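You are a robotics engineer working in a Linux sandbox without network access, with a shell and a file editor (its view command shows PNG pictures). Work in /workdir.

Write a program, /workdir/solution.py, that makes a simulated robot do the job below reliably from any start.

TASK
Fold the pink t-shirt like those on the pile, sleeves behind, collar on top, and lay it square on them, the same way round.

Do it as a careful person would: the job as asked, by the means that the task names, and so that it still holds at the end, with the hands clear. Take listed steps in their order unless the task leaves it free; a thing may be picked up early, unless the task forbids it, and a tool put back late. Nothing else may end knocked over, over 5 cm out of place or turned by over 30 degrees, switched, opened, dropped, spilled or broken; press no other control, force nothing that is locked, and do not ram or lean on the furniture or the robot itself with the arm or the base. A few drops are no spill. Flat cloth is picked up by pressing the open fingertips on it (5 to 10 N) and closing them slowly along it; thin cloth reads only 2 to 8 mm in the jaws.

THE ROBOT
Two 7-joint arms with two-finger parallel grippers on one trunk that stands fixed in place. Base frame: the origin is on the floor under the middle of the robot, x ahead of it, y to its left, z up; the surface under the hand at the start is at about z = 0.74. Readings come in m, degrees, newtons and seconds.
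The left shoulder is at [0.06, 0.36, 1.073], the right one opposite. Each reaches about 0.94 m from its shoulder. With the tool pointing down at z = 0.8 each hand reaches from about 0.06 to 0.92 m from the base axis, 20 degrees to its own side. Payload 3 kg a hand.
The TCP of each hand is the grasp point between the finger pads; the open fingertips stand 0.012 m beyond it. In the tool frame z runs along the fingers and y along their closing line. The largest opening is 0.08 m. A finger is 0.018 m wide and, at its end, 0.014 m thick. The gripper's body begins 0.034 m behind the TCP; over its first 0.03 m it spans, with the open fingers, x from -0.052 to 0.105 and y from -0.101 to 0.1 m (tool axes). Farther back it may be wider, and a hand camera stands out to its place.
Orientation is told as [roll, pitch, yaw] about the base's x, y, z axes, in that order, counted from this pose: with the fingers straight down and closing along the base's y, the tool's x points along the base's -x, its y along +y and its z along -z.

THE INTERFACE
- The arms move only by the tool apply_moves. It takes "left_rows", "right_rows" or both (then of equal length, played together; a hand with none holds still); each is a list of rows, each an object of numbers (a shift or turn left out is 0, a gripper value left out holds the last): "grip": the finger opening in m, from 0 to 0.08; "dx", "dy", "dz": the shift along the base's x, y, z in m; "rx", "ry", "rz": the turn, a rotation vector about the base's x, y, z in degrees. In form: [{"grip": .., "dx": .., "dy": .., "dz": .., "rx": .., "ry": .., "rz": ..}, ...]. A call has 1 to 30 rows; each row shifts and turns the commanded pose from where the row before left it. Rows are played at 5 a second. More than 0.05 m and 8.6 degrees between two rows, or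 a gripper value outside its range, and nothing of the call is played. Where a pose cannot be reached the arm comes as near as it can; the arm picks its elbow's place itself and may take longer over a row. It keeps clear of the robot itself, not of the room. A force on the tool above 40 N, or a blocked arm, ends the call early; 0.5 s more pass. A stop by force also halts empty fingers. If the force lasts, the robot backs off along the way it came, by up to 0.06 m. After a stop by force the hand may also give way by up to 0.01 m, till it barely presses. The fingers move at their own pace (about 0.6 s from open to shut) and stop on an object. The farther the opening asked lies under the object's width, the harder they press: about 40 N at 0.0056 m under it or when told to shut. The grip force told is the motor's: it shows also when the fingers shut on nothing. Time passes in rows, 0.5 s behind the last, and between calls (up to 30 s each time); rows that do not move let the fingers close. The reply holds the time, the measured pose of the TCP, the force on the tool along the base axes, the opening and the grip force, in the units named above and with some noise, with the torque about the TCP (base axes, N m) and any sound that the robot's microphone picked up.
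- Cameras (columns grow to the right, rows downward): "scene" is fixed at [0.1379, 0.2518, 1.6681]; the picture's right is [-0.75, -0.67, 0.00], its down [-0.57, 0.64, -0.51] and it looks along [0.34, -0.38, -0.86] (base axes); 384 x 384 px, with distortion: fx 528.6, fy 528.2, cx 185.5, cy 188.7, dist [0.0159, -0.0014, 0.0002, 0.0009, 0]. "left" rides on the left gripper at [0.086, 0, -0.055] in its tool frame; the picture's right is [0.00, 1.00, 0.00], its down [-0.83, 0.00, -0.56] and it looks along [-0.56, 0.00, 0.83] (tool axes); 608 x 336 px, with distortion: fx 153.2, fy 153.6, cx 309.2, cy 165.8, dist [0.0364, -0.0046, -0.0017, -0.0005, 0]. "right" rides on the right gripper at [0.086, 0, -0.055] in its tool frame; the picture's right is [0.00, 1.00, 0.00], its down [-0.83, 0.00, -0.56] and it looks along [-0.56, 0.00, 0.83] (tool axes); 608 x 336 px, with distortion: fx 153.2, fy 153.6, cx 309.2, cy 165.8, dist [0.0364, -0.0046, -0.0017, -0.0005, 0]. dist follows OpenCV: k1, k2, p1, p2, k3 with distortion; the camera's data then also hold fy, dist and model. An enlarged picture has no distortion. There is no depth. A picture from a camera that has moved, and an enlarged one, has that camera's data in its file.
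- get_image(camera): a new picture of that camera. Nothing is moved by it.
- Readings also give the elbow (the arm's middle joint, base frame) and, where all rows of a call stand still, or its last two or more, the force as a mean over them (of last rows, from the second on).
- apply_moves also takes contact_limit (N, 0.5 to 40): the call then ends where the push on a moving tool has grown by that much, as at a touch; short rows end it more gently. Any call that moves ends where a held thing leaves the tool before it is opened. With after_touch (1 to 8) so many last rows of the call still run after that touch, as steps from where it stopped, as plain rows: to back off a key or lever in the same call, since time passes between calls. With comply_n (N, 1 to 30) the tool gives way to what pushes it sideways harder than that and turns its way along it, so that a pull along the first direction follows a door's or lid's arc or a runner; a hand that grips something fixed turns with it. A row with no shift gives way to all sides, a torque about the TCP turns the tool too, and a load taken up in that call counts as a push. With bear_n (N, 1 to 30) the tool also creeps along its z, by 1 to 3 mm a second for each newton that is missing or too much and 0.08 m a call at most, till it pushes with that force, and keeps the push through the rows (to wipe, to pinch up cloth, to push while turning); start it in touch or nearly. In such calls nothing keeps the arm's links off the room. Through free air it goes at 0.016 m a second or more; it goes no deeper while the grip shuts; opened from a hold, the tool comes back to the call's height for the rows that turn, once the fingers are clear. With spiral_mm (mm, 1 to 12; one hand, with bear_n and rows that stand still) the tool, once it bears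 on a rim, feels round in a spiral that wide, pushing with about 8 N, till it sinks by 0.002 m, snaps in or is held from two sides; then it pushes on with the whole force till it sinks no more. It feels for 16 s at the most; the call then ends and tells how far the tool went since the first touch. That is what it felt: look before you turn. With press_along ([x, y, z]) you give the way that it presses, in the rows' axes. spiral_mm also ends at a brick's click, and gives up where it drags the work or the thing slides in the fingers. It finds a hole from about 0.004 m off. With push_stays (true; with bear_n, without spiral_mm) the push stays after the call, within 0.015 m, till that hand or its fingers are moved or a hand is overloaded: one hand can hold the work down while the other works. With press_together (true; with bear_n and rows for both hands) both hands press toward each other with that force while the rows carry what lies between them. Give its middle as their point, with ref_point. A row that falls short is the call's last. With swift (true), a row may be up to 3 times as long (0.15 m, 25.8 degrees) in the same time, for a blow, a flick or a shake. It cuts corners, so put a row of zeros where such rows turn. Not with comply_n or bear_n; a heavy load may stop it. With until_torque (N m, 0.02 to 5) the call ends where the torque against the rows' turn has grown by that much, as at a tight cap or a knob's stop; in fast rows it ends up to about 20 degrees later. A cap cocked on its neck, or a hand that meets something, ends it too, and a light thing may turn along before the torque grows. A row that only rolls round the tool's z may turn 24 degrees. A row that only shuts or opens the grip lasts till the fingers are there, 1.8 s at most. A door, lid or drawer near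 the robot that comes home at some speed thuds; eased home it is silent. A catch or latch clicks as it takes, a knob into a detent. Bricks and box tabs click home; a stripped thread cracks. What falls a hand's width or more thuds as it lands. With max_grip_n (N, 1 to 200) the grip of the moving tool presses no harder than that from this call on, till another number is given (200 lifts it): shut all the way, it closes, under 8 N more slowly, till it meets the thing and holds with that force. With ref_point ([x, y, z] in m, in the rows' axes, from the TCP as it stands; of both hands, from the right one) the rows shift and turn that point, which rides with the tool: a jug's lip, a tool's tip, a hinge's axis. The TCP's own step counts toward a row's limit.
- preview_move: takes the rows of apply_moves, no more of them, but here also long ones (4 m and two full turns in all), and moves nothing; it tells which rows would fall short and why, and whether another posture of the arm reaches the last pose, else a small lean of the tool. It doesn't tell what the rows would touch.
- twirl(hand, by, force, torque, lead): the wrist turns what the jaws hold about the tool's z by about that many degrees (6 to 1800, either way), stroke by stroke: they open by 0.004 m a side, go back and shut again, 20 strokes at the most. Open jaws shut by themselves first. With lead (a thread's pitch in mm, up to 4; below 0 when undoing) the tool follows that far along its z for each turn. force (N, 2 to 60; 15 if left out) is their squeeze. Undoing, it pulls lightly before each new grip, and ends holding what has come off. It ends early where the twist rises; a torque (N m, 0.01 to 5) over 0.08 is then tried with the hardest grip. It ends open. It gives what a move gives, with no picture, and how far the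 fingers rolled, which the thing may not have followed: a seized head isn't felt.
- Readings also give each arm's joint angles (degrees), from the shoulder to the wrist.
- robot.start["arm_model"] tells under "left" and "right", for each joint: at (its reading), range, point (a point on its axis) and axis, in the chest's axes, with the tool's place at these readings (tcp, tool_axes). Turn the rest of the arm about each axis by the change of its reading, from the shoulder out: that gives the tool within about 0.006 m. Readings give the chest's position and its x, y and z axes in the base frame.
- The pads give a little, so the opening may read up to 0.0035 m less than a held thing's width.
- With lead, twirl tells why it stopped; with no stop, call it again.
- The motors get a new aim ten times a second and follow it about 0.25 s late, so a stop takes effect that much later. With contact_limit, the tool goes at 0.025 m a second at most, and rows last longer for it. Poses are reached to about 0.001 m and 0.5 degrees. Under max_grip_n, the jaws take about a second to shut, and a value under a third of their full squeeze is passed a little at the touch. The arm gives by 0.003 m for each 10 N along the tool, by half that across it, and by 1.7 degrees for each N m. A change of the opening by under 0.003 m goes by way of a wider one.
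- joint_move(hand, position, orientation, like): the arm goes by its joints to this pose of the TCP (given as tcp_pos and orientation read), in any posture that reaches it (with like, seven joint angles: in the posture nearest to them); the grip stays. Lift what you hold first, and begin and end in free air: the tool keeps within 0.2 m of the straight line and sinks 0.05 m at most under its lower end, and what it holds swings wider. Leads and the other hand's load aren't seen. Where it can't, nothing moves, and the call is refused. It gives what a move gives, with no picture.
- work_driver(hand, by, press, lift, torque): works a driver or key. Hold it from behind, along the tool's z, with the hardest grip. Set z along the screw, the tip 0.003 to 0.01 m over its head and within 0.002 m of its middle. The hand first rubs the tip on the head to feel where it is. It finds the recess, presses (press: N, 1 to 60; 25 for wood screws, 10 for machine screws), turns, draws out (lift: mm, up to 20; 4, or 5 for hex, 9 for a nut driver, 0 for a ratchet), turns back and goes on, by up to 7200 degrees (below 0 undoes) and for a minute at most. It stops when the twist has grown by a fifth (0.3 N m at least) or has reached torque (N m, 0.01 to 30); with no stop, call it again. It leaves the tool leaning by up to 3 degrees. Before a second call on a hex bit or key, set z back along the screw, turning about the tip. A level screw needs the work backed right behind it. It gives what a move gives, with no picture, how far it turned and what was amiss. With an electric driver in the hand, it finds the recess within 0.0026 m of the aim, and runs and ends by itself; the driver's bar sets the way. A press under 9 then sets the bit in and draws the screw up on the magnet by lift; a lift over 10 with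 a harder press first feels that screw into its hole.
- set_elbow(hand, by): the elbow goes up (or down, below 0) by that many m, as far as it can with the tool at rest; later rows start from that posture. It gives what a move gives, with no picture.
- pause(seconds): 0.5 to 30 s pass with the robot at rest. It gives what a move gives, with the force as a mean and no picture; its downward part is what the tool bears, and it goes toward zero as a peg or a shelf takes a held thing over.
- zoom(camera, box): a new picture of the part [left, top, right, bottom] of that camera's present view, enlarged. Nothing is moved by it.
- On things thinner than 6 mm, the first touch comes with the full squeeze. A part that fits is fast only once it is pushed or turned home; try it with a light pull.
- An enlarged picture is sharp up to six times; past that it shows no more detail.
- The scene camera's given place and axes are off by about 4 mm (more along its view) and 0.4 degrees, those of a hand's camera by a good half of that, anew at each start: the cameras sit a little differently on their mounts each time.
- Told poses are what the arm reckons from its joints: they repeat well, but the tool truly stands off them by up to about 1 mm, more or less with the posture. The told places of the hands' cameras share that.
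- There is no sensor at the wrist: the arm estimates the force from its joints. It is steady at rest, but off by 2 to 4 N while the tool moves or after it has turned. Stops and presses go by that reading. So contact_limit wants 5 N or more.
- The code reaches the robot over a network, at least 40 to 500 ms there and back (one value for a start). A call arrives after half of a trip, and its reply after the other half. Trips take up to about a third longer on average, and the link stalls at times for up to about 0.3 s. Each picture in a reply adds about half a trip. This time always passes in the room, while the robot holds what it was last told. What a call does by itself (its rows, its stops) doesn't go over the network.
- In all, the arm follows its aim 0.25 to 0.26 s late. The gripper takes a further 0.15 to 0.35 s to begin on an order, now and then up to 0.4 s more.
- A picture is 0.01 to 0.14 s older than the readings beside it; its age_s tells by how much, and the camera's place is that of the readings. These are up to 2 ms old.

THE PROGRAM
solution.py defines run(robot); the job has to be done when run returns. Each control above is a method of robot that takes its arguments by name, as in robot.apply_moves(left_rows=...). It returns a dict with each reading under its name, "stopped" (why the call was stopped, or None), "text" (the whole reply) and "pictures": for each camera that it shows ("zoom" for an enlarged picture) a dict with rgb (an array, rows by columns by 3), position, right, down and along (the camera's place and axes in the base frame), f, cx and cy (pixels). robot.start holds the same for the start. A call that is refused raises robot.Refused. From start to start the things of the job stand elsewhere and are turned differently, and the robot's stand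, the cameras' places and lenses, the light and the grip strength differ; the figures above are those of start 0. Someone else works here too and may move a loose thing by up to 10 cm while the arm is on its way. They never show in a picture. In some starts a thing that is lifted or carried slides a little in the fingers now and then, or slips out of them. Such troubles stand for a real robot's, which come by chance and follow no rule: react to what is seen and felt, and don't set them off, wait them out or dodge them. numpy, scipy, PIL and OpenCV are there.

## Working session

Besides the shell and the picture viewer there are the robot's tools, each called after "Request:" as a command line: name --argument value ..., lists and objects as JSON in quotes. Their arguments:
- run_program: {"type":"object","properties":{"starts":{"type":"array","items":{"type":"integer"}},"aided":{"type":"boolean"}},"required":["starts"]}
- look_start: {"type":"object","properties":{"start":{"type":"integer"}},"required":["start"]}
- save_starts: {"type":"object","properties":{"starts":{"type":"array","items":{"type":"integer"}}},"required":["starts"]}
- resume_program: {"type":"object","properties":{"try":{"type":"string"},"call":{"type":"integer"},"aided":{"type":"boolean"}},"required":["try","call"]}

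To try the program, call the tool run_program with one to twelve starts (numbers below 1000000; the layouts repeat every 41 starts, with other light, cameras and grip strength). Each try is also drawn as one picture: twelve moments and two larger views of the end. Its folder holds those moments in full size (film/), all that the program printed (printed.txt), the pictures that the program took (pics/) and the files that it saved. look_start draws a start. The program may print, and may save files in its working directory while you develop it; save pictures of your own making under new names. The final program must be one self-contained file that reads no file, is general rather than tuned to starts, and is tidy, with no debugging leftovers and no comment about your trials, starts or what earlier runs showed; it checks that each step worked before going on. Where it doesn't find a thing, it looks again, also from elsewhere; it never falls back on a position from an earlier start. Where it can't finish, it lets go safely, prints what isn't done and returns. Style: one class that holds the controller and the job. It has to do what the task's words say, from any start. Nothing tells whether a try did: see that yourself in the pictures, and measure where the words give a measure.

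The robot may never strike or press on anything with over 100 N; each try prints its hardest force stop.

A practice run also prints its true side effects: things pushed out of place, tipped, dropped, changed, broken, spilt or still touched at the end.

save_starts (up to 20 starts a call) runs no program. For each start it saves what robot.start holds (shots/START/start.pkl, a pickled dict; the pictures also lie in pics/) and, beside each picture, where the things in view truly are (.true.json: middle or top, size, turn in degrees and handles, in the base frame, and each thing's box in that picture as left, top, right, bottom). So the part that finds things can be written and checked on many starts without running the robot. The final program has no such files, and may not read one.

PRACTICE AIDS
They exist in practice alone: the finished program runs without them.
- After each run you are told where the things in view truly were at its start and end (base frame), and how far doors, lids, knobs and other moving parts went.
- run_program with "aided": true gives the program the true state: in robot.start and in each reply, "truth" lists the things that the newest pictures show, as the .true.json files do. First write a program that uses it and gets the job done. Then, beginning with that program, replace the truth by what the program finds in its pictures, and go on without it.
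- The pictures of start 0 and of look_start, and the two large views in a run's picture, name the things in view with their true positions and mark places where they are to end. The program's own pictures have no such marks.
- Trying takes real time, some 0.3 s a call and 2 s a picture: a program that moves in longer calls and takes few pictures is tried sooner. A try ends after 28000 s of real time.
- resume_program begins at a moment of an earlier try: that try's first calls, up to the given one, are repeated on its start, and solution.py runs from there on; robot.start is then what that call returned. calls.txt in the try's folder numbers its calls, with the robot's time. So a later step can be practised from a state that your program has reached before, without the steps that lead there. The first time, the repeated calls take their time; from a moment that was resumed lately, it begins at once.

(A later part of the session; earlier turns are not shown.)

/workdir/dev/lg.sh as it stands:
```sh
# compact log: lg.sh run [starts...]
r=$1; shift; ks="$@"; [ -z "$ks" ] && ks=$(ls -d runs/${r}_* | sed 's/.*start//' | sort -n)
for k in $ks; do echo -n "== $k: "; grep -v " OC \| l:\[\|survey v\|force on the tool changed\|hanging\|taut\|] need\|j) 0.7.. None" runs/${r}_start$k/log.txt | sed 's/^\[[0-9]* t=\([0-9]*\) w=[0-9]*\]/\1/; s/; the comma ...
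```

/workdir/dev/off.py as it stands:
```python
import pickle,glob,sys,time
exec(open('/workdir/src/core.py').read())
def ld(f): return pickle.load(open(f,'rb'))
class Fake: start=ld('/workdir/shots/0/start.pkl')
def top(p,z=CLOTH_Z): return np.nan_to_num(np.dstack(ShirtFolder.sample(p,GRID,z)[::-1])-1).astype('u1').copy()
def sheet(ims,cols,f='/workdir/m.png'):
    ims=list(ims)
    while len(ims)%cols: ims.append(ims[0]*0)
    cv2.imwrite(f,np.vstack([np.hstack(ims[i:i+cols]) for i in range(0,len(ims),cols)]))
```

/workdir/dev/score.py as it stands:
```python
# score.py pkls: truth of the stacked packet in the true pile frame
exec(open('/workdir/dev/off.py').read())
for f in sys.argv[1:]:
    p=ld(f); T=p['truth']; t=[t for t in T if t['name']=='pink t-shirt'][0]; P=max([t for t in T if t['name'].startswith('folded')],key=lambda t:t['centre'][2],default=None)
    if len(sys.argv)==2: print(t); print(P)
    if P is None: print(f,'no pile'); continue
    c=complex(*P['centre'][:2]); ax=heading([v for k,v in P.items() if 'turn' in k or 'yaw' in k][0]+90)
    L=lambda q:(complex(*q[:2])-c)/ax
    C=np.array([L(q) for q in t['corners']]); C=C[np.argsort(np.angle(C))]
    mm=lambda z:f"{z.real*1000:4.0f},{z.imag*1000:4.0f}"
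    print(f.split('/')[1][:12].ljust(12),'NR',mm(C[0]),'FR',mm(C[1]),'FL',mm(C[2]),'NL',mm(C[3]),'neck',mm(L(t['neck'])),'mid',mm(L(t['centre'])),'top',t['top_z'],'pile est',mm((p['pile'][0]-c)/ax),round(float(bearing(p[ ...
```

Request:
run_program --starts '[82,83,84,85,86,87,88,89,90,91,92,93]' --aided true

```text
start 82: the program ran to its end; ended at 207 s after 74 calls; force stops 0; side effects: none; picture: runs/029_start82/film.png
truly, at the start (base frame, m): pink t-shirt middle [0.51, 0.083, 0.765], its own corners (two of the hem, then the upper outer ends) [[0.428, 0.056, 0.742], [0.518, 0.051, 0.754], [0.459, 0.171, 0.741], [0.517, 0.008, 0.741]], the middle of its top edge [0.547, 0.186, 0.743], 19% lying open; folded pink t-shirt middle [0.464, -0.249, 0.792], turned -76.0 degrees; folded pink t-shirt middle [0.47, -0.249, 0.771], turned -75.0 degrees; folded pink t-shirt middle [0.475, -0.242, 0.75], turned -78.0 degrees
truly, at the end (base frame, m): pink t-shirt middle [0.668, 0.054, 0.754], its own corners (two of the hem, then the upper outer ends) [[0.786, 0.05, 0.747], [0.721, 0.012, 0.75], [0.693, 0.028, 0.751], [0.673, 0.149, 0.753]], the middle of its top edge [0.795, 0.026, 0.742], 27% lying open; folded pink t-shirt middle [0.464, -0.249, 0.792], turned -76.0 degrees; folded pink t-shirt middle [0.475, -0.242, 0.75], turned -78.0 degrees; folded pink t-shirt middle [0.47, -0.249, 0.771], turned -75.0 degrees
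The shirt is not folded and stacked: the shirt would not fold neatly

start 83: the program ran to its end; ended at 213 s after 82 calls; force stops 0; side effects: none; picture: runs/029_start83/film.png
truly, at the start (base frame, m): pink t-shirt middle [0.474, 0.058, 0.765], its own corners (two of the hem, then the upper outer ends) [[0.396, 0.022, 0.742], [0.486, 0.027, 0.754], [0.412, 0.139, 0.741], [0.49, -0.015, 0.741]], the middle of its top edge [0.498, 0.165, 0.743], 19% lying open; folded pink t-shirt middle [0.459, -0.338, 0.792], turned -80.0 degrees; folded pink t-shirt middle [0.465, -0.338, 0.771], turned -79.0 degrees; folded pink t-shirt middle [0.47, -0.331, 0.75], turned -82.0 degrees
truly, at the end (base frame, m): pink t-shirt middle [0.47, -0.342, 0.813], its own corners (two of the hem, then the upper outer ends) [[0.593, -0.287, 0.81], [0.581, -0.366, 0.811], [0.542, -0.331, 0.807], [0.466, -0.292, 0.81]], the middle of its top edge [0.577, -0.31, 0.813], 29% lying open; folded pink t-shirt middle [0.457, -0.338, 0.792], turned -81.0 degrees; folded pink t-shirt middle [0.465, -0.338, 0.771], turned -79.0 degrees; folded pink t-shirt middle [0.47, -0.331, 0.75], turned -82.0 degrees

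start 84: the program ran to its end; ended at 219 s after 97 calls; force stops 0; side effects: none; picture: runs/029_start84/film.png
truly, at the start (base frame, m): pink t-shirt middle [0.449, -0.088, 0.765], its own corners (two of the hem, then the upper outer ends) [[0.365, -0.072, 0.742], [0.441, -0.12, 0.754], [0.446, 0.014, 0.741], [0.42, -0.157, 0.741]], the middle of its top edge [0.531, -0.015, 0.743], 19% lying open; folded pink t-shirt middle [0.475, -0.436, 0.792], turned -83.0 degrees; folded pink t-shirt middle [0.481, -0.436, 0.771], turned -82.0 degrees; folded pink t-shirt middle [0.486, -0.431, 0.75], turned -85.0 degrees
truly, at the end (base frame, m): pink t-shirt middle [0.48, -0.434, 0.813], its own corners (two of the hem, then the upper outer ends) [[0.579, -0.419, 0.812], [0.593, -0.477, 0.812], [0.539, -0.5, 0.811], [0.546, -0.445, 0.811]], the middle of its top edge [0.592, -0.405, 0.807], 28% lying open; folded pink t-shirt middle [0.475, -0.436, 0.792], turned -83.0 degrees; folded pink t-shirt middle [0.481, -0.436, 0.771], turned -82.0 degrees; folded pink t-shirt middle [0.486, -0.431, 0.75], turned -85.0 degrees

start 85: the program ran to its end; ended at 194 s after 81 calls; force stops 0; side effects: none; picture: runs/029_start85/film.png
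truly, at the start (base frame, m): pink t-shirt middle [0.455, 0.027, 0.765], its own corners (two of the hem, then the upper outer ends) [[0.372, 0.051, 0.742], [0.444, -0.004, 0.754], [0.462, 0.129, 0.741], [0.419, -0.039, 0.741]], the middle of its top edge [0.544, 0.092, 0.743], 19% lying open; folded pink t-shirt middle [0.422, -0.373, 0.792], turned -82.0 degrees; folded pink t-shirt middle [0.428, -0.374, 0.771], turned -80.0 degrees; folded pink t-shirt middle [0.433, -0.367, 0.75], turned -83.0 degrees
truly, at the end (base frame, m): pink t-shirt middle [0.414, -0.373, 0.814], its own corners (two of the hem, then the upper outer ends) [[0.533, -0.345, 0.814], [0.497, -0.397, 0.815], [0.447, -0.355, 0.807], [0.446, -0.297, 0.813]], the middle of its top edge [0.533, -0.355, 0.814], 29% lying open; folded pink t-shirt middle [0.422, -0.373, 0.792], turned -82.0 degrees; folded pink t-shirt middle [0.428, -0.374, 0.771], turned -80.0 degrees; folded pink t-shirt middle [0.433, -0.367, 0.75], turned -83.0 degrees

start 86: the program ran to its end; ended at 217 s after 97 calls; force stops 0; side effects: none; picture: runs/029_start86/film.png
truly, at the start (base frame, m): pink t-shirt middle [0.683, 0.035, 0.765], its own corners (two of the hem, then the upper outer ends) [[0.598, 0.022, 0.742], [0.686, 0.002, 0.754], [0.648, 0.13, 0.741], [0.678, -0.04, 0.741]], the middle of its top edge [0.737, 0.13, 0.743], 19% lying open; folded pink t-shirt middle [0.621, -0.266, 0.792], turned -68.0 degrees; folded pink t-shirt middle [0.627, -0.271, 0.771], turned -67.0 degrees; folded pink t-shirt middle [0.631, -0.262, 0.75], turned -70.0 degrees
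truly, at the end (base frame, m): pink t-shirt middle [0.642, 0.066, 0.777], its own corners (two of the hem, then the upper outer ends) [[0.616, 0.044, 0.741], [0.603, 0.039, 0.741], [0.639, 0.003, 0.768], [0.632, 0.139, 0.741]], the middle of its top edge [0.673, 0.041, 0.793], 16% lying open; folded pink t-shirt middle [0.621, -0.266, 0.792], turned -68.0 degrees; folded pink t-shirt middle [0.627, -0.271, 0.771], turned -67.0 degrees; folded pink t-shirt middle [0.631, -0.262, 0.75], turned -70.0 degrees
The shirt is not folded and stacked: the shirt did not lie square on the pile

start 87: the program ran to its end; ended at 205 s after 82 calls; force stops 0; side effects: none; picture: runs/029_start87/film.png
truly, at the start (base frame, m): pink t-shirt middle [0.565, 0.033, 0.765], its own corners (two of the hem, then the upper outer ends) [[0.482, 0.011, 0.742], [0.571, 0.0, 0.754], [0.519, 0.124, 0.741], [0.568, -0.042, 0.741]], the middle of its top edge [0.607, 0.134, 0.743], 19% lying open; folded pink t-shirt middle [0.561, -0.294, 0.792], turned -70.0 degrees; folded pink t-shirt middle [0.568, -0.299, 0.771], turned -69.0 degrees; folded pink t-shirt middle [0.571, -0.289, 0.75], turned -71.0 degrees
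truly, at the end (base frame, m): pink t-shirt middle [0.565, -0.289, 0.816], its own corners (two of the hem, then the upper outer ends) [[0.623, -0.209, 0.819], [0.709, -0.31, 0.816], [0.583, -0.358, 0.813], [0.598, -0.196, 0.829]], the middle of its top edge [0.675, -0.25, 0.808], 28% lying open; folded pink t-shirt middle [0.561, -0.295, 0.792], turned -70.0 degrees; folded pink t-shirt middle [0.568, -0.299, 0.771], turned -69.0 degrees; folded pink t-shirt middle [0.571, -0.289, 0.75], turned -71.0 degrees

start 88: the program ran to its end; ended at 230 s after 90 calls; force stops 0; side effects: none; picture: runs/029_start88/film.png
truly, at the start (base frame, m): pink t-shirt middle [0.636, -0.015, 0.765], its own corners (two of the hem, then the upper outer ends) [[0.55, -0.018, 0.742], [0.635, -0.048, 0.754], [0.61, 0.084, 0.741], [0.623, -0.088, 0.741]], the middle of its top edge [0.699, 0.075, 0.743], 19% lying open; folded pink t-shirt middle [0.703, -0.287, 0.792], turned -62.0 degrees; folded pink t-shirt middle [0.709, -0.292, 0.771], turned -61.0 degrees; folded pink t-shirt middle [0.712, -0.284, 0.75], turned -64.0 degrees
truly, at the end (base frame, m): pink t-shirt middle [0.705, -0.285, 0.814], its own corners (two of the hem, then the upper outer ends) [[0.779, -0.189, 0.808], [0.82, -0.292, 0.812], [0.763, -0.312, 0.823], [0.699, -0.234, 0.811]], the middle of its top edge [0.803, -0.22, 0.805], 30% lying open; folded pink t-shirt middle [0.703, -0.287, 0.792], turned -62.0 degrees; folded pink t-shirt middle [0.709, -0.292, 0.771], turned -61.0 degrees; folded pink t-shirt middle [0.712, -0.284, 0.75], turned -64.0 degrees

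start 89: the program ran to its end; ended at 231 s after 86 calls; force stops 0; side effects: none; picture: runs/029_start89/film.png
truly, at the start (base frame, m): pink t-shirt middle [0.408, 0.096, 0.765], its own corners (two of the hem, then the upper outer ends) [[0.324, 0.077, 0.742], [0.413, 0.063, 0.754], [0.364, 0.188, 0.741], [0.408, 0.021, 0.741]], the middle of its top edge [0.453, 0.196, 0.743], 19% lying open; folded pink t-shirt middle [0.41, -0.244, 0.792], turned -104.0 degrees; folded pink t-shirt middle [0.41, -0.259, 0.771], turned -103.0 degrees; folded pink t-shirt middle [0.417, -0.252, 0.75], turned -105.0 degrees
truly, at the end (base frame, m): pink t-shirt middle [0.701, 0.143, 0.748], its own corners (two of the hem, then the upper outer ends) [[0.6, 0.131, 0.75], [0.745, -0.11, 0.745], [0.532, 0.037, 0.747], [0.638, 0.189, 0.754]], the middle of its top edge [0.594, 0.271, 0.746], 48% lying open; folded pink t-shirt middle [0.41, -0.244, 0.792], turned -104.0 degrees; folded pink t-shirt middle [0.41, -0.259, 0.771], turned -103.0 degrees; folded pink t-shirt middle [0.417, -0.252, 0.75], turned -105.0 degrees
The shirt is not folded and stacked: the shirt would not fold neatly

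start 90: the program ran to its end; ended at 222 s after 93 calls; force stops 0; side effects: none; picture: runs/029_start90/film.png
truly, at the start (base frame, m): pink t-shirt middle [0.621, -0.025, 0.765], its own corners (two of the hem, then the upper outer ends) [[0.535, -0.027, 0.742], [0.619, -0.058, 0.754], [0.597, 0.074, 0.741], [0.606, -0.099, 0.741]], the middle of its top edge [0.686, 0.063, 0.743], 19% lying open; folded pink t-shirt middle [0.72, -0.419, 0.792], turned -66.0 degrees; folded pink t-shirt middle [0.726, -0.424, 0.771], turned -65.0 degrees; folded pink t-shirt middle [0.729, -0.416, 0.75], turned -67.0 degrees
truly, at the end (base frame, m): pink t-shirt middle [0.644, 0.11, 0.745], its own corners (two of the hem, then the upper outer ends) [[0.688, -0.174, 0.753], [0.522, -0.094, 0.767], [0.69, 0.217, 0.752], [0.888, 0.144, 0.741]], the middle of its top edge [0.678, 0.325, 0.742], 74% lying open; folded pink t-shirt middle [0.72, -0.419, 0.792], turned -66.0 degrees; folded pink t-shirt middle [0.729, -0.416, 0.75], turned -67.0 degrees; folded pink t-shirt middle [0.726, -0.424, 0.771], turned -65.0 degrees
The shirt is not folded and stacked: the shirt would not fold neatly

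start 91: the program ran to its end; ended at 251 s after 108 calls; force stops 0; side effects: none; picture: runs/029_start91/film.png
truly, at the start (base frame, m): pink t-shirt middle [0.559, 0.174, 0.765], its own corners (two of the hem, then the upper outer ends) [[0.475, 0.159, 0.742], [0.563, 0.141, 0.754], [0.521, 0.268, 0.741], [0.556, 0.099, 0.741]], the middle of its top edge [0.611, 0.271, 0.743], 19% lying open; folded pink t-shirt middle [0.558, -0.197, 0.792], turned -77.0 degrees; folded pink t-shirt middle [0.564, -0.197, 0.771], turned -76.0 degrees; folded pink t-shirt middle [0.569, -0.19, 0.75], turned -79.0 degrees
truly, at the end (base frame, m): pink t-shirt middle [0.543, 0.12, 0.779], its own corners (two of the hem, then the upper outer ends) [[0.494, 0.155, 0.741], [0.507, 0.104, 0.742], [0.592, 0.074, 0.741], [0.551, 0.198, 0.749]], the middle of its top edge [0.559, 0.108, 0.789], 16% lying open; folded pink t-shirt middle [0.558, -0.197, 0.792], turned -77.0 degrees; folded pink t-shirt middle [0.564, -0.197, 0.771], turned -76.0 degrees; folded pink t-shirt middle [0.569, -0.19, 0.75], turned -79.0 degrees
The shirt is not folded and stacked: the shirt did not lie square on the pile

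start 92: the program ran to its end; ended at 206 s after 88 calls; force stops 0; side effects: none; picture: runs/029_start92/film.png
truly, at the start (base frame, m): pink t-shirt middle [0.517, -0.093, 0.765], its own corners (two of the hem, then the upper outer ends) [[0.433, -0.077, 0.742], [0.509, -0.125, 0.754], [0.515, 0.009, 0.741], [0.488, -0.162, 0.741]], the middle of its top edge [0.599, -0.02, 0.743], 19% lying open; folded pink t-shirt middle [0.496, -0.379, 0.792], turned -96.0 degrees; folded pink t-shirt middle [0.497, -0.39, 0.771], turned -95.0 degrees; folded pink t-shirt middle [0.503, -0.387, 0.75], turned -98.0 degrees
truly, at the end (base frame, m): pink t-shirt middle [0.498, -0.385, 0.813], its own corners (two of the hem, then the upper outer ends) [[0.627, -0.371, 0.809], [0.593, -0.461, 0.812], [0.564, -0.421, 0.807], [0.508, -0.323, 0.81]], the middle of its top edge [0.611, -0.382, 0.813], 30% lying open; folded pink t-shirt middle [0.496, -0.379, 0.792], turned -96.0 degrees; folded pink t-shirt middle [0.497, -0.39, 0.771], turned -95.0 degrees; folded pink t-shirt middle [0.503, -0.387, 0.75], turned -98.0 degrees

start 93: the program ran to its end; ended at 232 s after 98 calls; force stops 0; side effects: none; picture: runs/029_start93/film.png
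truly, at the start (base frame, m): pink t-shirt middle [0.506, -0.038, 0.765], its own corners (two of the hem, then the upper outer ends) [[0.421, -0.03, 0.742], [0.501, -0.07, 0.754], [0.494, 0.064, 0.741], [0.484, -0.109, 0.741]], the middle of its top edge [0.581, 0.043, 0.743], 19% lying open; folded pink t-shirt middle [0.494, -0.271, 0.792], turned -74.0 degrees; folded pink t-shirt middle [0.5, -0.272, 0.771], turned -73.0 degrees; folded pink t-shirt middle [0.504, -0.264, 0.75], turned -76.0 degrees
truly, at the end (base frame, m): pink t-shirt middle [0.494, -0.275, 0.815], its own corners (two of the hem, then the upper outer ends) [[0.59, -0.246, 0.81], [0.6, -0.289, 0.814], [0.529, -0.294, 0.807], [0.476, -0.211, 0.812]], the middle of its top edge [0.604, -0.227, 0.801], 29% lying open; folded pink t-shirt middle [0.494, -0.271, 0.792], turned -74.0 degrees; folded pink t-shirt middle [0.5, -0.272, 0.771], turned -73.0 degrees; folded pink t-shirt middle [0.504, -0.264, 0.75], turned -76.0 degrees
```

```bash
cd /workdir && bash dev/lg.sh 029 | sed 's/|[0-9]* lay [^|]* -1 [^|]*//; s/: [0-9]* lay [^|]*|/: /; s/slide [^|]*/sl/g'; python dev/score.py runs/029*/*check_stack*pkl; python dev/e20.py runs/029_*;  python dev/big.py 6 0.62 0.0028 runs/029*/v06*l.pkl; cp m.png m1.png; python dev/big.py 8 0.33 0.0016 $(for f in runs/029*/*check_stack*pkl; do echo $f@0.815; done)
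```

```text
== 82: 52 HS 0|71 HANG -25,-4,34 7,-1,49 22,-2,25|71 lay .4+.25j 80 1 .43|86 match .946 1, -1 .005 63.0|102 pulls [.044 .035]|120 match .94 -1, .004 63.0|120 edge .004 .107|120 sl|138 match .945 -1, .004 61.5|138 edge .004 .112|164 box 64.341 .488+.21j .922|164 sl|186 box 161.212 .492+.209j .93|
== 83: 51 HS 1|64 HANG -26,2,34 8,-1,49 22,-1,25|64 lay .37+.27j 70 1 .45|79 match .941 1, -1 .006 52.5|89 pulls [.039 .02 ]|106 match .943 -1, .006 52.5|106 edge .002 .103|131 box 52.706 .488+.205j .924|131 sl|156 box 179.54 .491+.206j .921|180 box 2.635 .233+.209j .949 .009-.003j|213 stack .015 .003+.01j 4.498 [ .015 -.009  .011  .015]|
== 84: 52 HS 2|64 HANG -25,6,31 3,0,51 20,0,28|64 lay .39+.01j 90 1 .45|78 match .945 1, -1 .005 73.5|78 sl|92 match .941 1, -1 .005 72.0|100 pulls [.029 .015]|112 box 76.642 .478+.373j .74|112 match .926 1, .004 73.5|112 edge .003 .105|112 sl|126 box 79.72 .479+.378j .73|126 match .927 1, .005 75.0|126 edge .003 .107|144 box 71.85 .474+.221j .906|144 sl|164 box 168.398 .475+.217j .922|188 box -10.407 .239+.217j .934 .008-.002j|219 stack .013 .003+.015j -.432 [ .008 -.01   .014 -.001]|
== 85: 45 HS 0|56 HANG -24,-3,34 9,-1,49 22,0,24|56 lay .37+.23j 65 1 .45|71 match .943 1, -1 .007 48.0|80 pulls [.035 .024]|95 match .921 -1, .006 46.5|95 edge .002 .106|119 box 46.544 .486+.212j .937|119 sl|140 box 166.374 .489+.214j .931|161 box -9.192 .246+.219j .936 .01+.004j|185 STOP  ['left hand : row 16 row 16: the arm would meet the other arm; short by .014 m and .0 degrees']|194 stack .013 -.004+.019j -1.037 [.009 .002 .013 .001]|
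== 86: 43 HS 1|56 HANG -24,1,35 8,-2,49 23,1,25|56 lay .46+.21j 90 1 .39|69 match .952 1, -1 .008 76.5|76 pulls [.042 .039]|88 match .932 -1, .007 76.5|88 edge .002 .11|88 sl|104 match .934 -1, .006 81.0|104 edge .002 .106|131 box 82.934 .481+.212j .923|131 sl|150 box 163.352 .483+.21j .914|171 box -16.49 .239+.21j .947 .011+.006j|198 stack .018 .01+.02j 5.952 [ .022 -.011  .015 -.005]|205 SETBACK the shirt did not lie square on the pile|
== 87: 52 HS 2|64 HANG -27,3,31 3,-1,50 20,0,28|64 lay .39+.29j 80 1 .51|81 match .94 1, -1 .005 64.5|94 pulls [.043 .015]|106 match .906 1, .004 63.0|106 edge .002 .117|126 box 59.607 .479+.216j .898|126 sl|146 box 162.662 .483+.213j .89|172 box -18.155 .242+.207j .944 .011+.007j|205 stack .016 -.001+.017j -4.912 [ .012 -.01   .017 -.004]|
== 88: 56 HS 0|69 HANG -22,-1,33 8,-4,49 22,2,25|69 lay .45+.23j 90 1 .39|84 match .947 1, -1 .005 73.5|94 pulls [.047 .041]|107 match .921 -1, .005 73.5|107 edge .003 .107|107 sl|126 match .929 -1, .004 87.0|126 edge .003 .109|146 box 86.507 .475+.21j .933|146 sl|166 box 158.408 .484+.206j .923|194 box -19.189 .244+.209j .935 .015+.004j|229 stack .016 .004+.012j 1.955 [ .009 -.007  .009  .017]|
== 89: 55 HS 1|68 HANG -22,0,33 8,-3,48 23,1,25|68 lay .36+.31j 70 1 .45|83 match .938 1, -1 .007 52.5|93 pulls [.03  .015]|106 match .921 -1, .007 52.5|106 edge .002 .115|128 box 53.925 .48+.219j .91|128 sl|153 box 166.137 .482+.219j .921|178 box -13.033 .25+.232j .899 .004+.005j|
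== 90: 44 HS 2|55 HANG -26,3,31 2,-1,50 20,0,28|55 lay .46+.11j 90 1 .45|70 match .942 1, -1 .006 72.0|70 sl|87 match .875 1, -1 .01 64.5|87 HS 2|101 HANG -22,1,30 4,1,51 19,3,27|101 lay .46+.11j 90 1 .45|123 match .878 1, -1 .006 72.0 True|123 HS 2|137 HANG -19,-4,30 5,0,51 20,2,27|137 lay .46+.11j 90 1 .45|152 match .937 1, -1 .006 73.5 True|152 HS 2|152 sl|170 match .915 1, -1 .007 73.5 True|170 HS 2|185 HANG -28,0,30 3,1,50 20,3,28|185 lay .46+.11j 90 1 .45|204 match .944 1, -1 .007 73.5|213 pulls [.026 .024]|
== 91: 54 HS 0|66 HANG -24,-3,34 10,2,49 22,-3,24|66 lay .41+.31j 85 1 .43|80 match .959 1, -1 .005 70.5|88 pulls [.024 .019]|104 box 68.364 .475+.364j .79|104 match .941 -1, .005 70.5|104 edge .003 .11|104 sl|118 match .943 -1, .005 72.0|118 edge .003 .112|136 box 70.478 .478+.214j .943|136 sl|158 box 160.178 .486+.213j .943|193 box -17.536 .246+.225j .935 .013-.014j|193 sl|207 box -17.633 .246+.224j .944 .016-.012j|234 stack .019 .011+.001j -.643 [ .008 -.008  .018  .02 ]|241 SETBACK the shirt did not lie square on the pile|
== 92: 48 HS 1|60 HANG -24,1,34 8,-1,49 23,1,25|60 lay .39+.17j 75 1 .47|75 match .926 1, -1 .005 55.5|84 pulls [.045 .022]|96 match .947 -1, .005 54.0|96 edge .001 .106|96 sl|111 box 59.191 .482+.371j .76|111 match .932 -1, .004 61.5|111 edge .002 .105|138 box 64.344 .487+.21j .946|138 sl|156 box 167.62 .488+.211j .916|176 box -12.12 .241+.214j .955 .007+.005j|206 stack .014 -.005+.006j .707 [ .012 -.006  .006  .015]|
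== 93: 45 HS 2|56 HANG -22,-6,32 3,0,50 20,-1,27|56 lay .41+.21j 80 1 .41|73 match .937 1, -1 .005 63.0|82 pulls [.028 .026]|98 match .963 -1, .005 64.5|98 edge .001 .099|98 sl|114 match .964 -1, .005 64.5|114 edge .001 .101|137 box 64.24 .471+.198j .951|137 sl|156 box 161.601 .476+.197j .958|187 box -18.666 .237+.205j .935 .013+0j|187 sl|202 box -10.724 .241+.206j .937 .013+.001j|227 STOP  ['left hand : row 1 row 1: the arm would meet the other arm; short by .008 m and .0 degrees']|232 stack .009 .008+.014j 3.722 [ .013 -.012  .004  .003]|
029_start83  NR -100, -96 FR  119,-125 FL  138,  84 NL  -93, 101 neck  123,   9 mid   12,  -6 top 0.836 pile est    4,  -5 0.0
029_start84  NR -100, -99 FR  114,-100 FL   95, 133 NL -110, 103 neck  120,  17 mid    5,   1 top 0.839 pile est    1,  -1 1.0
029_start85  NR -122, -93 FR   94,-115 FL  100, 113 NL -107, 108 neck  112,   2 mid   -8,   1 top 0.836 pile est   -0,  -6 -1.0
029_start86  NR  -90,-107 FR  131, -94 FL  100, 125 NL -109,  97 neck  125,  25 mid    6,  -0 top 0.836 pile est   -1,  -3 1.0
029_start87  NR -100, -99 FR  133, -85 FL  111, 112 NL -108,  96 neck  123,   3 mid    6,   4 top 0.843 pile est    3,  -2 2.0
029_start88  NR -107, -95 FR  103,-126 FL  106, 116 NL -112, 102 neck  120,  12 mid    3,   1 top 0.835 pile est   -1,   2 0.0
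029_start91  NR -111, -97 FR  103,-131 FL  113, 121 NL -104, 108 neck  125,  -0 mid    5,   7 top 0.838 pile est   -2,  -1 0.0
029_start92  NR -115, -99 FR  104,-122 FL  136,  84 NL -101, 106 neck  115,   9 mid    3,  -6 top 0.833 pile est   -1,  -2 0.0
029_start93  NR -108,-101 FR  113,-115 FL  105, 111 NL -117,  92 neck  118,  12 mid   -1,  -4 top 0.837 pile est   -2,  -5 0.0
029_82 A0.172 col2 tip -137,242/268 hem 139/189 w24 155/183 | H[101,102,106,99,87] s-1 col1 | S L[103,109,113,110,96] R[97,95,93,95,89]
029_83 A0.173 col-1 tip -108,254/271 hem 141/168 w24 155/184 | H[100,100,92,94,89] s-1 col-2 | S L[102,104,99,98,94] R[99,99,98,94,91]
029_84 A0.172 col4 tip -111,265/268 hem 161/147 w24 162/179 | H[113,102,97,99,97] s1 col4 | S L[109,105,100,99,96] R[115,105,98,100,98]
029_85 A0.174 col-1 tip -129,250/277 hem 144/185 w24 143/193 | H[102,102,100,99,90] s-1 col-2 | S L[104,105,107,103,93] R[106,104,102,101,98]
029_86 A0.165 col5 tip -106,242/263 hem 144/152 w24 150/181 | H[117,117,113,115,112] s-1 col6 | S L[119,117,113,109,105] R[93,91,88,88,73]
029_87 A0.169 col1 tip -108,265/269 hem 168/137 w24 167/177 | H[115,107,102,93,81] s1 col0 | S L[99,98,90,88,82] R[116,112,109,103,95]
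029_88 A0.160 col4 tip -109,238/269 hem 138/141 w24 149/185 | H[110,111,116,113,106] s-1 col6 | S L[114,115,118,111,101] R[93,89,85,82,81]
029_89 A0.168 col0 tip -117,264/269 hem 151/153 w24 164/175 | H[116,113,105,106,99] s-1 col1 | S L[117,117,110,110,103] R[102,97,93,92,88]
029_90 A0.173 col4 tip -118,255/261 hem 158/163 w24 174/174
029_91 A0.172 col1 tip -122,257/262 hem 158/174 w24 162/177 | H[106,107,112,109,101] s-1 col-0 | S L[108,112,118,116,106] R[91,98,95,96,92]
029_92 A0.175 col7 tip -122,260/270 hem 143/161 w24 158/186 | H[112,106,98,96,91] s-1 col4 | S L[117,116,113,114,110] R[94,92,89,91,86]
029_93 A0.160 col3 tip -113,252/254 hem 156/165 w24 159/176 | H[98,102,100,101,98] s-1 col2 | S L[97,102,97,96,95] R[97,96,95,94,90]
```

View /workdir/m1.png

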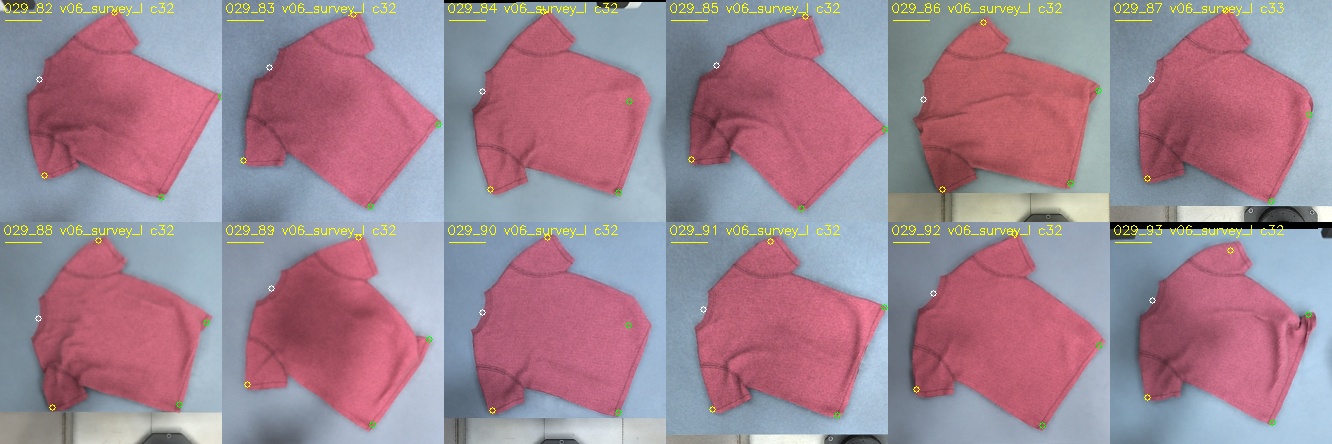

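View /workdir/m.png

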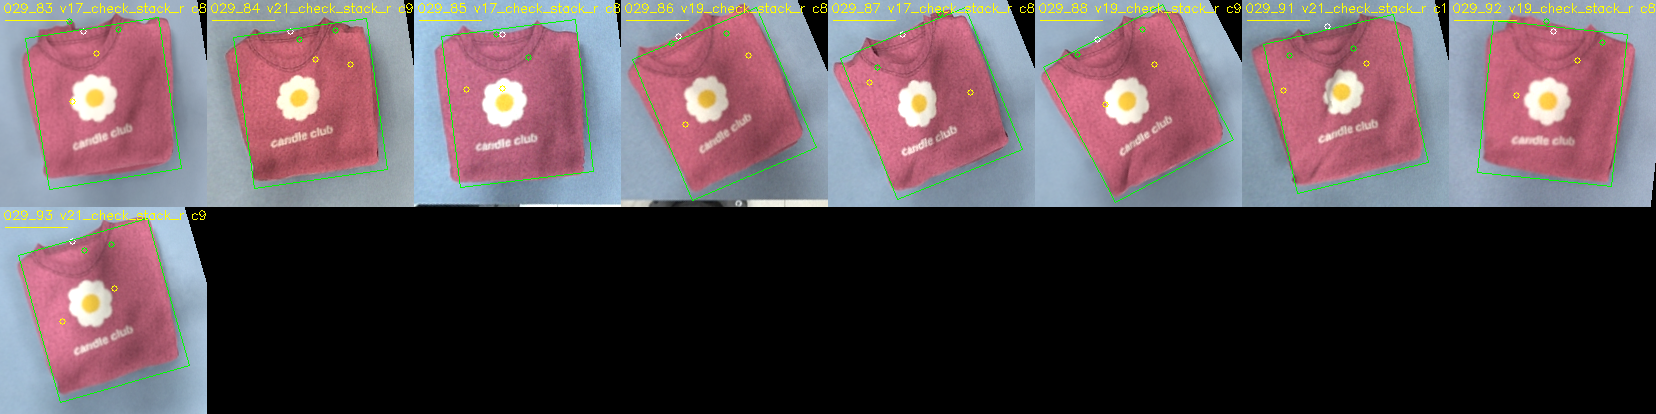

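```bash
cd /workdir && python dev/big.py 7 0.62 0.003 runs/029_start90/v{06,08,10,12,14,16}*l.pkl runs/029_start89/v17*l.pkl; cp m.png m1.png; python dev/up.py 7 0.31 0.32 0.0015 runs/029_start89/v14*l.pkl@0.753 $(for k in 83 84 85 86 87 88 91 92 93; do echo $(ls runs/029_start$k/*survey_l.pkl | tail -1)@0.753; done); python -c "
import cv2,numpy as np
a,b=cv2.imread('m1.png'),cv2.imread('m.png');w=min(a.shape[1],b.shape[1]);cv2.imwrite('m.png',np.vstack([a[:,:w],b[:,:w]]))"
```

```text
Traceback (most recent call last):
  File "/workdir/dev/big.py", line 8, in <module>
    p=ld(f); t=[t for t in p['truth'] or [] if t['name']=='pink t-shirt']
  File "<string>", line 3, in ld
FileNotFoundError: [Errno 2] No such file or directory: 'runs/029_start89/v17*l.pkl'
Traceback (most recent call last):
  File "/workdir/dev/up.py", line 7, in <module>
    p=ld(f); t=[t for t in p['truth'] or [] if t['name']=='pink t-shirt'][0]
  File "<string>", line 3, in ld
FileNotFoundError: [Errno 2] No such file or directory: 'runs/029_start89/v14*l.pkl'
```

View /workdir/m.png

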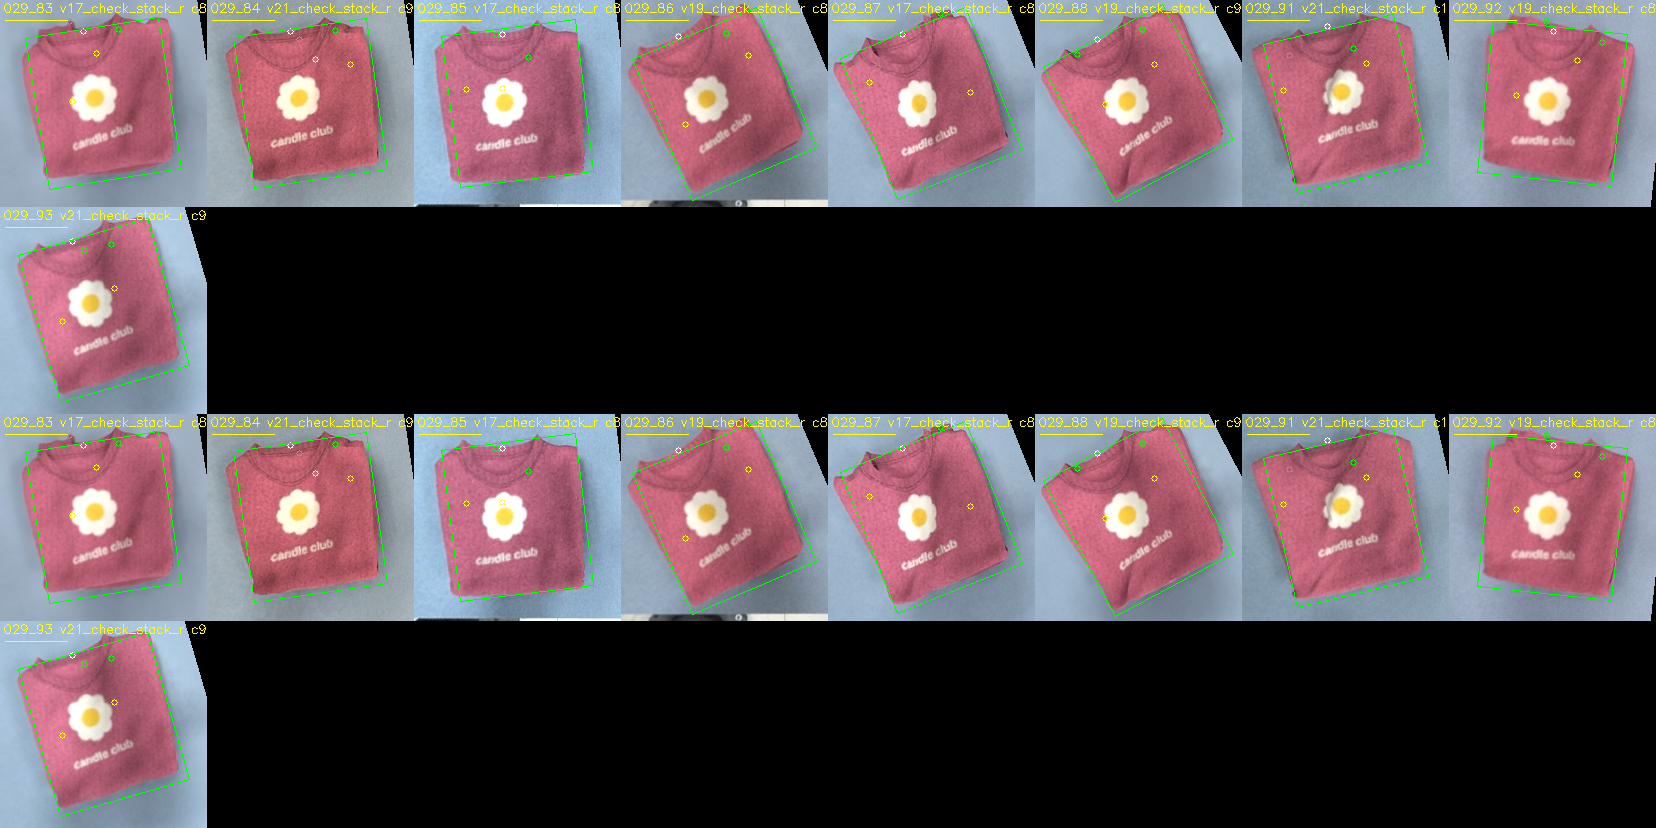

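```bash
cd /workdir && ls runs/029_start89/*pkl | xargs -n1 basename | tr '\n' ' '; python dev/big.py 7 0.62 0.003 runs/029_start90/v{06,08,10,12,14,16}*l.pkl runs/029_start89/v01*l.pkl && cp m.png m1.png && python dev/up.py 7 0.31 0.32 0.0015 $(for k in 83 84 85 86 87 88 89 91 92 93; do echo $(ls runs/029_start$k/*survey_l.pkl | tail -1)@0.753; done) && python -c "
import cv2,numpy as np
a,b=cv2.imread('m1.png'),cv2.imread('m.png');w=min(a.shape[1],b.shape[1]);cv2.imwrite('m.png',np.vstack([a[:,:w],b[:,:w]]))"; head -3 runs/029_start89/log.txt | cut -c1-200
```

```text
v01_survey_l.pkl v02_survey_r.pkl v03_draw_out_r.pkl v04_survey_l.pkl v05_survey_r.pkl v06_survey_l.pkl v07_survey_r.pkl v08_survey_l.pkl v09_survey_r.pkl v10_survey_l.pkl v11_survey_r.pkl v12_survey_l.pkl v13_survey_r.pkl v14_survey_l.pkl v15_survey_r.pkl v16_draw_out_r.pkl [3 t=3 w=4] survey v01 area 0.034 table (0.234-0.56j) pile (0.416-0.248j) -15.0
[3 t=3 w=4]   OC [[0.324,0.077,0.742],[0.413,0.063,0.754],[0.364,0.188,0.741],[0.408,0.021,0.741]] N [0.453, 0.196, 0.743] C [[0.337,-0.002,0.752],[0.444,-0.01,0.756],[0.488,0.223,0.744],[0.358,0.213,
[5 t=10 w=45] STOP stopped in row 1 (left hand): the force on the tool changed by as much as was asked; the commanded pose now li []
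```

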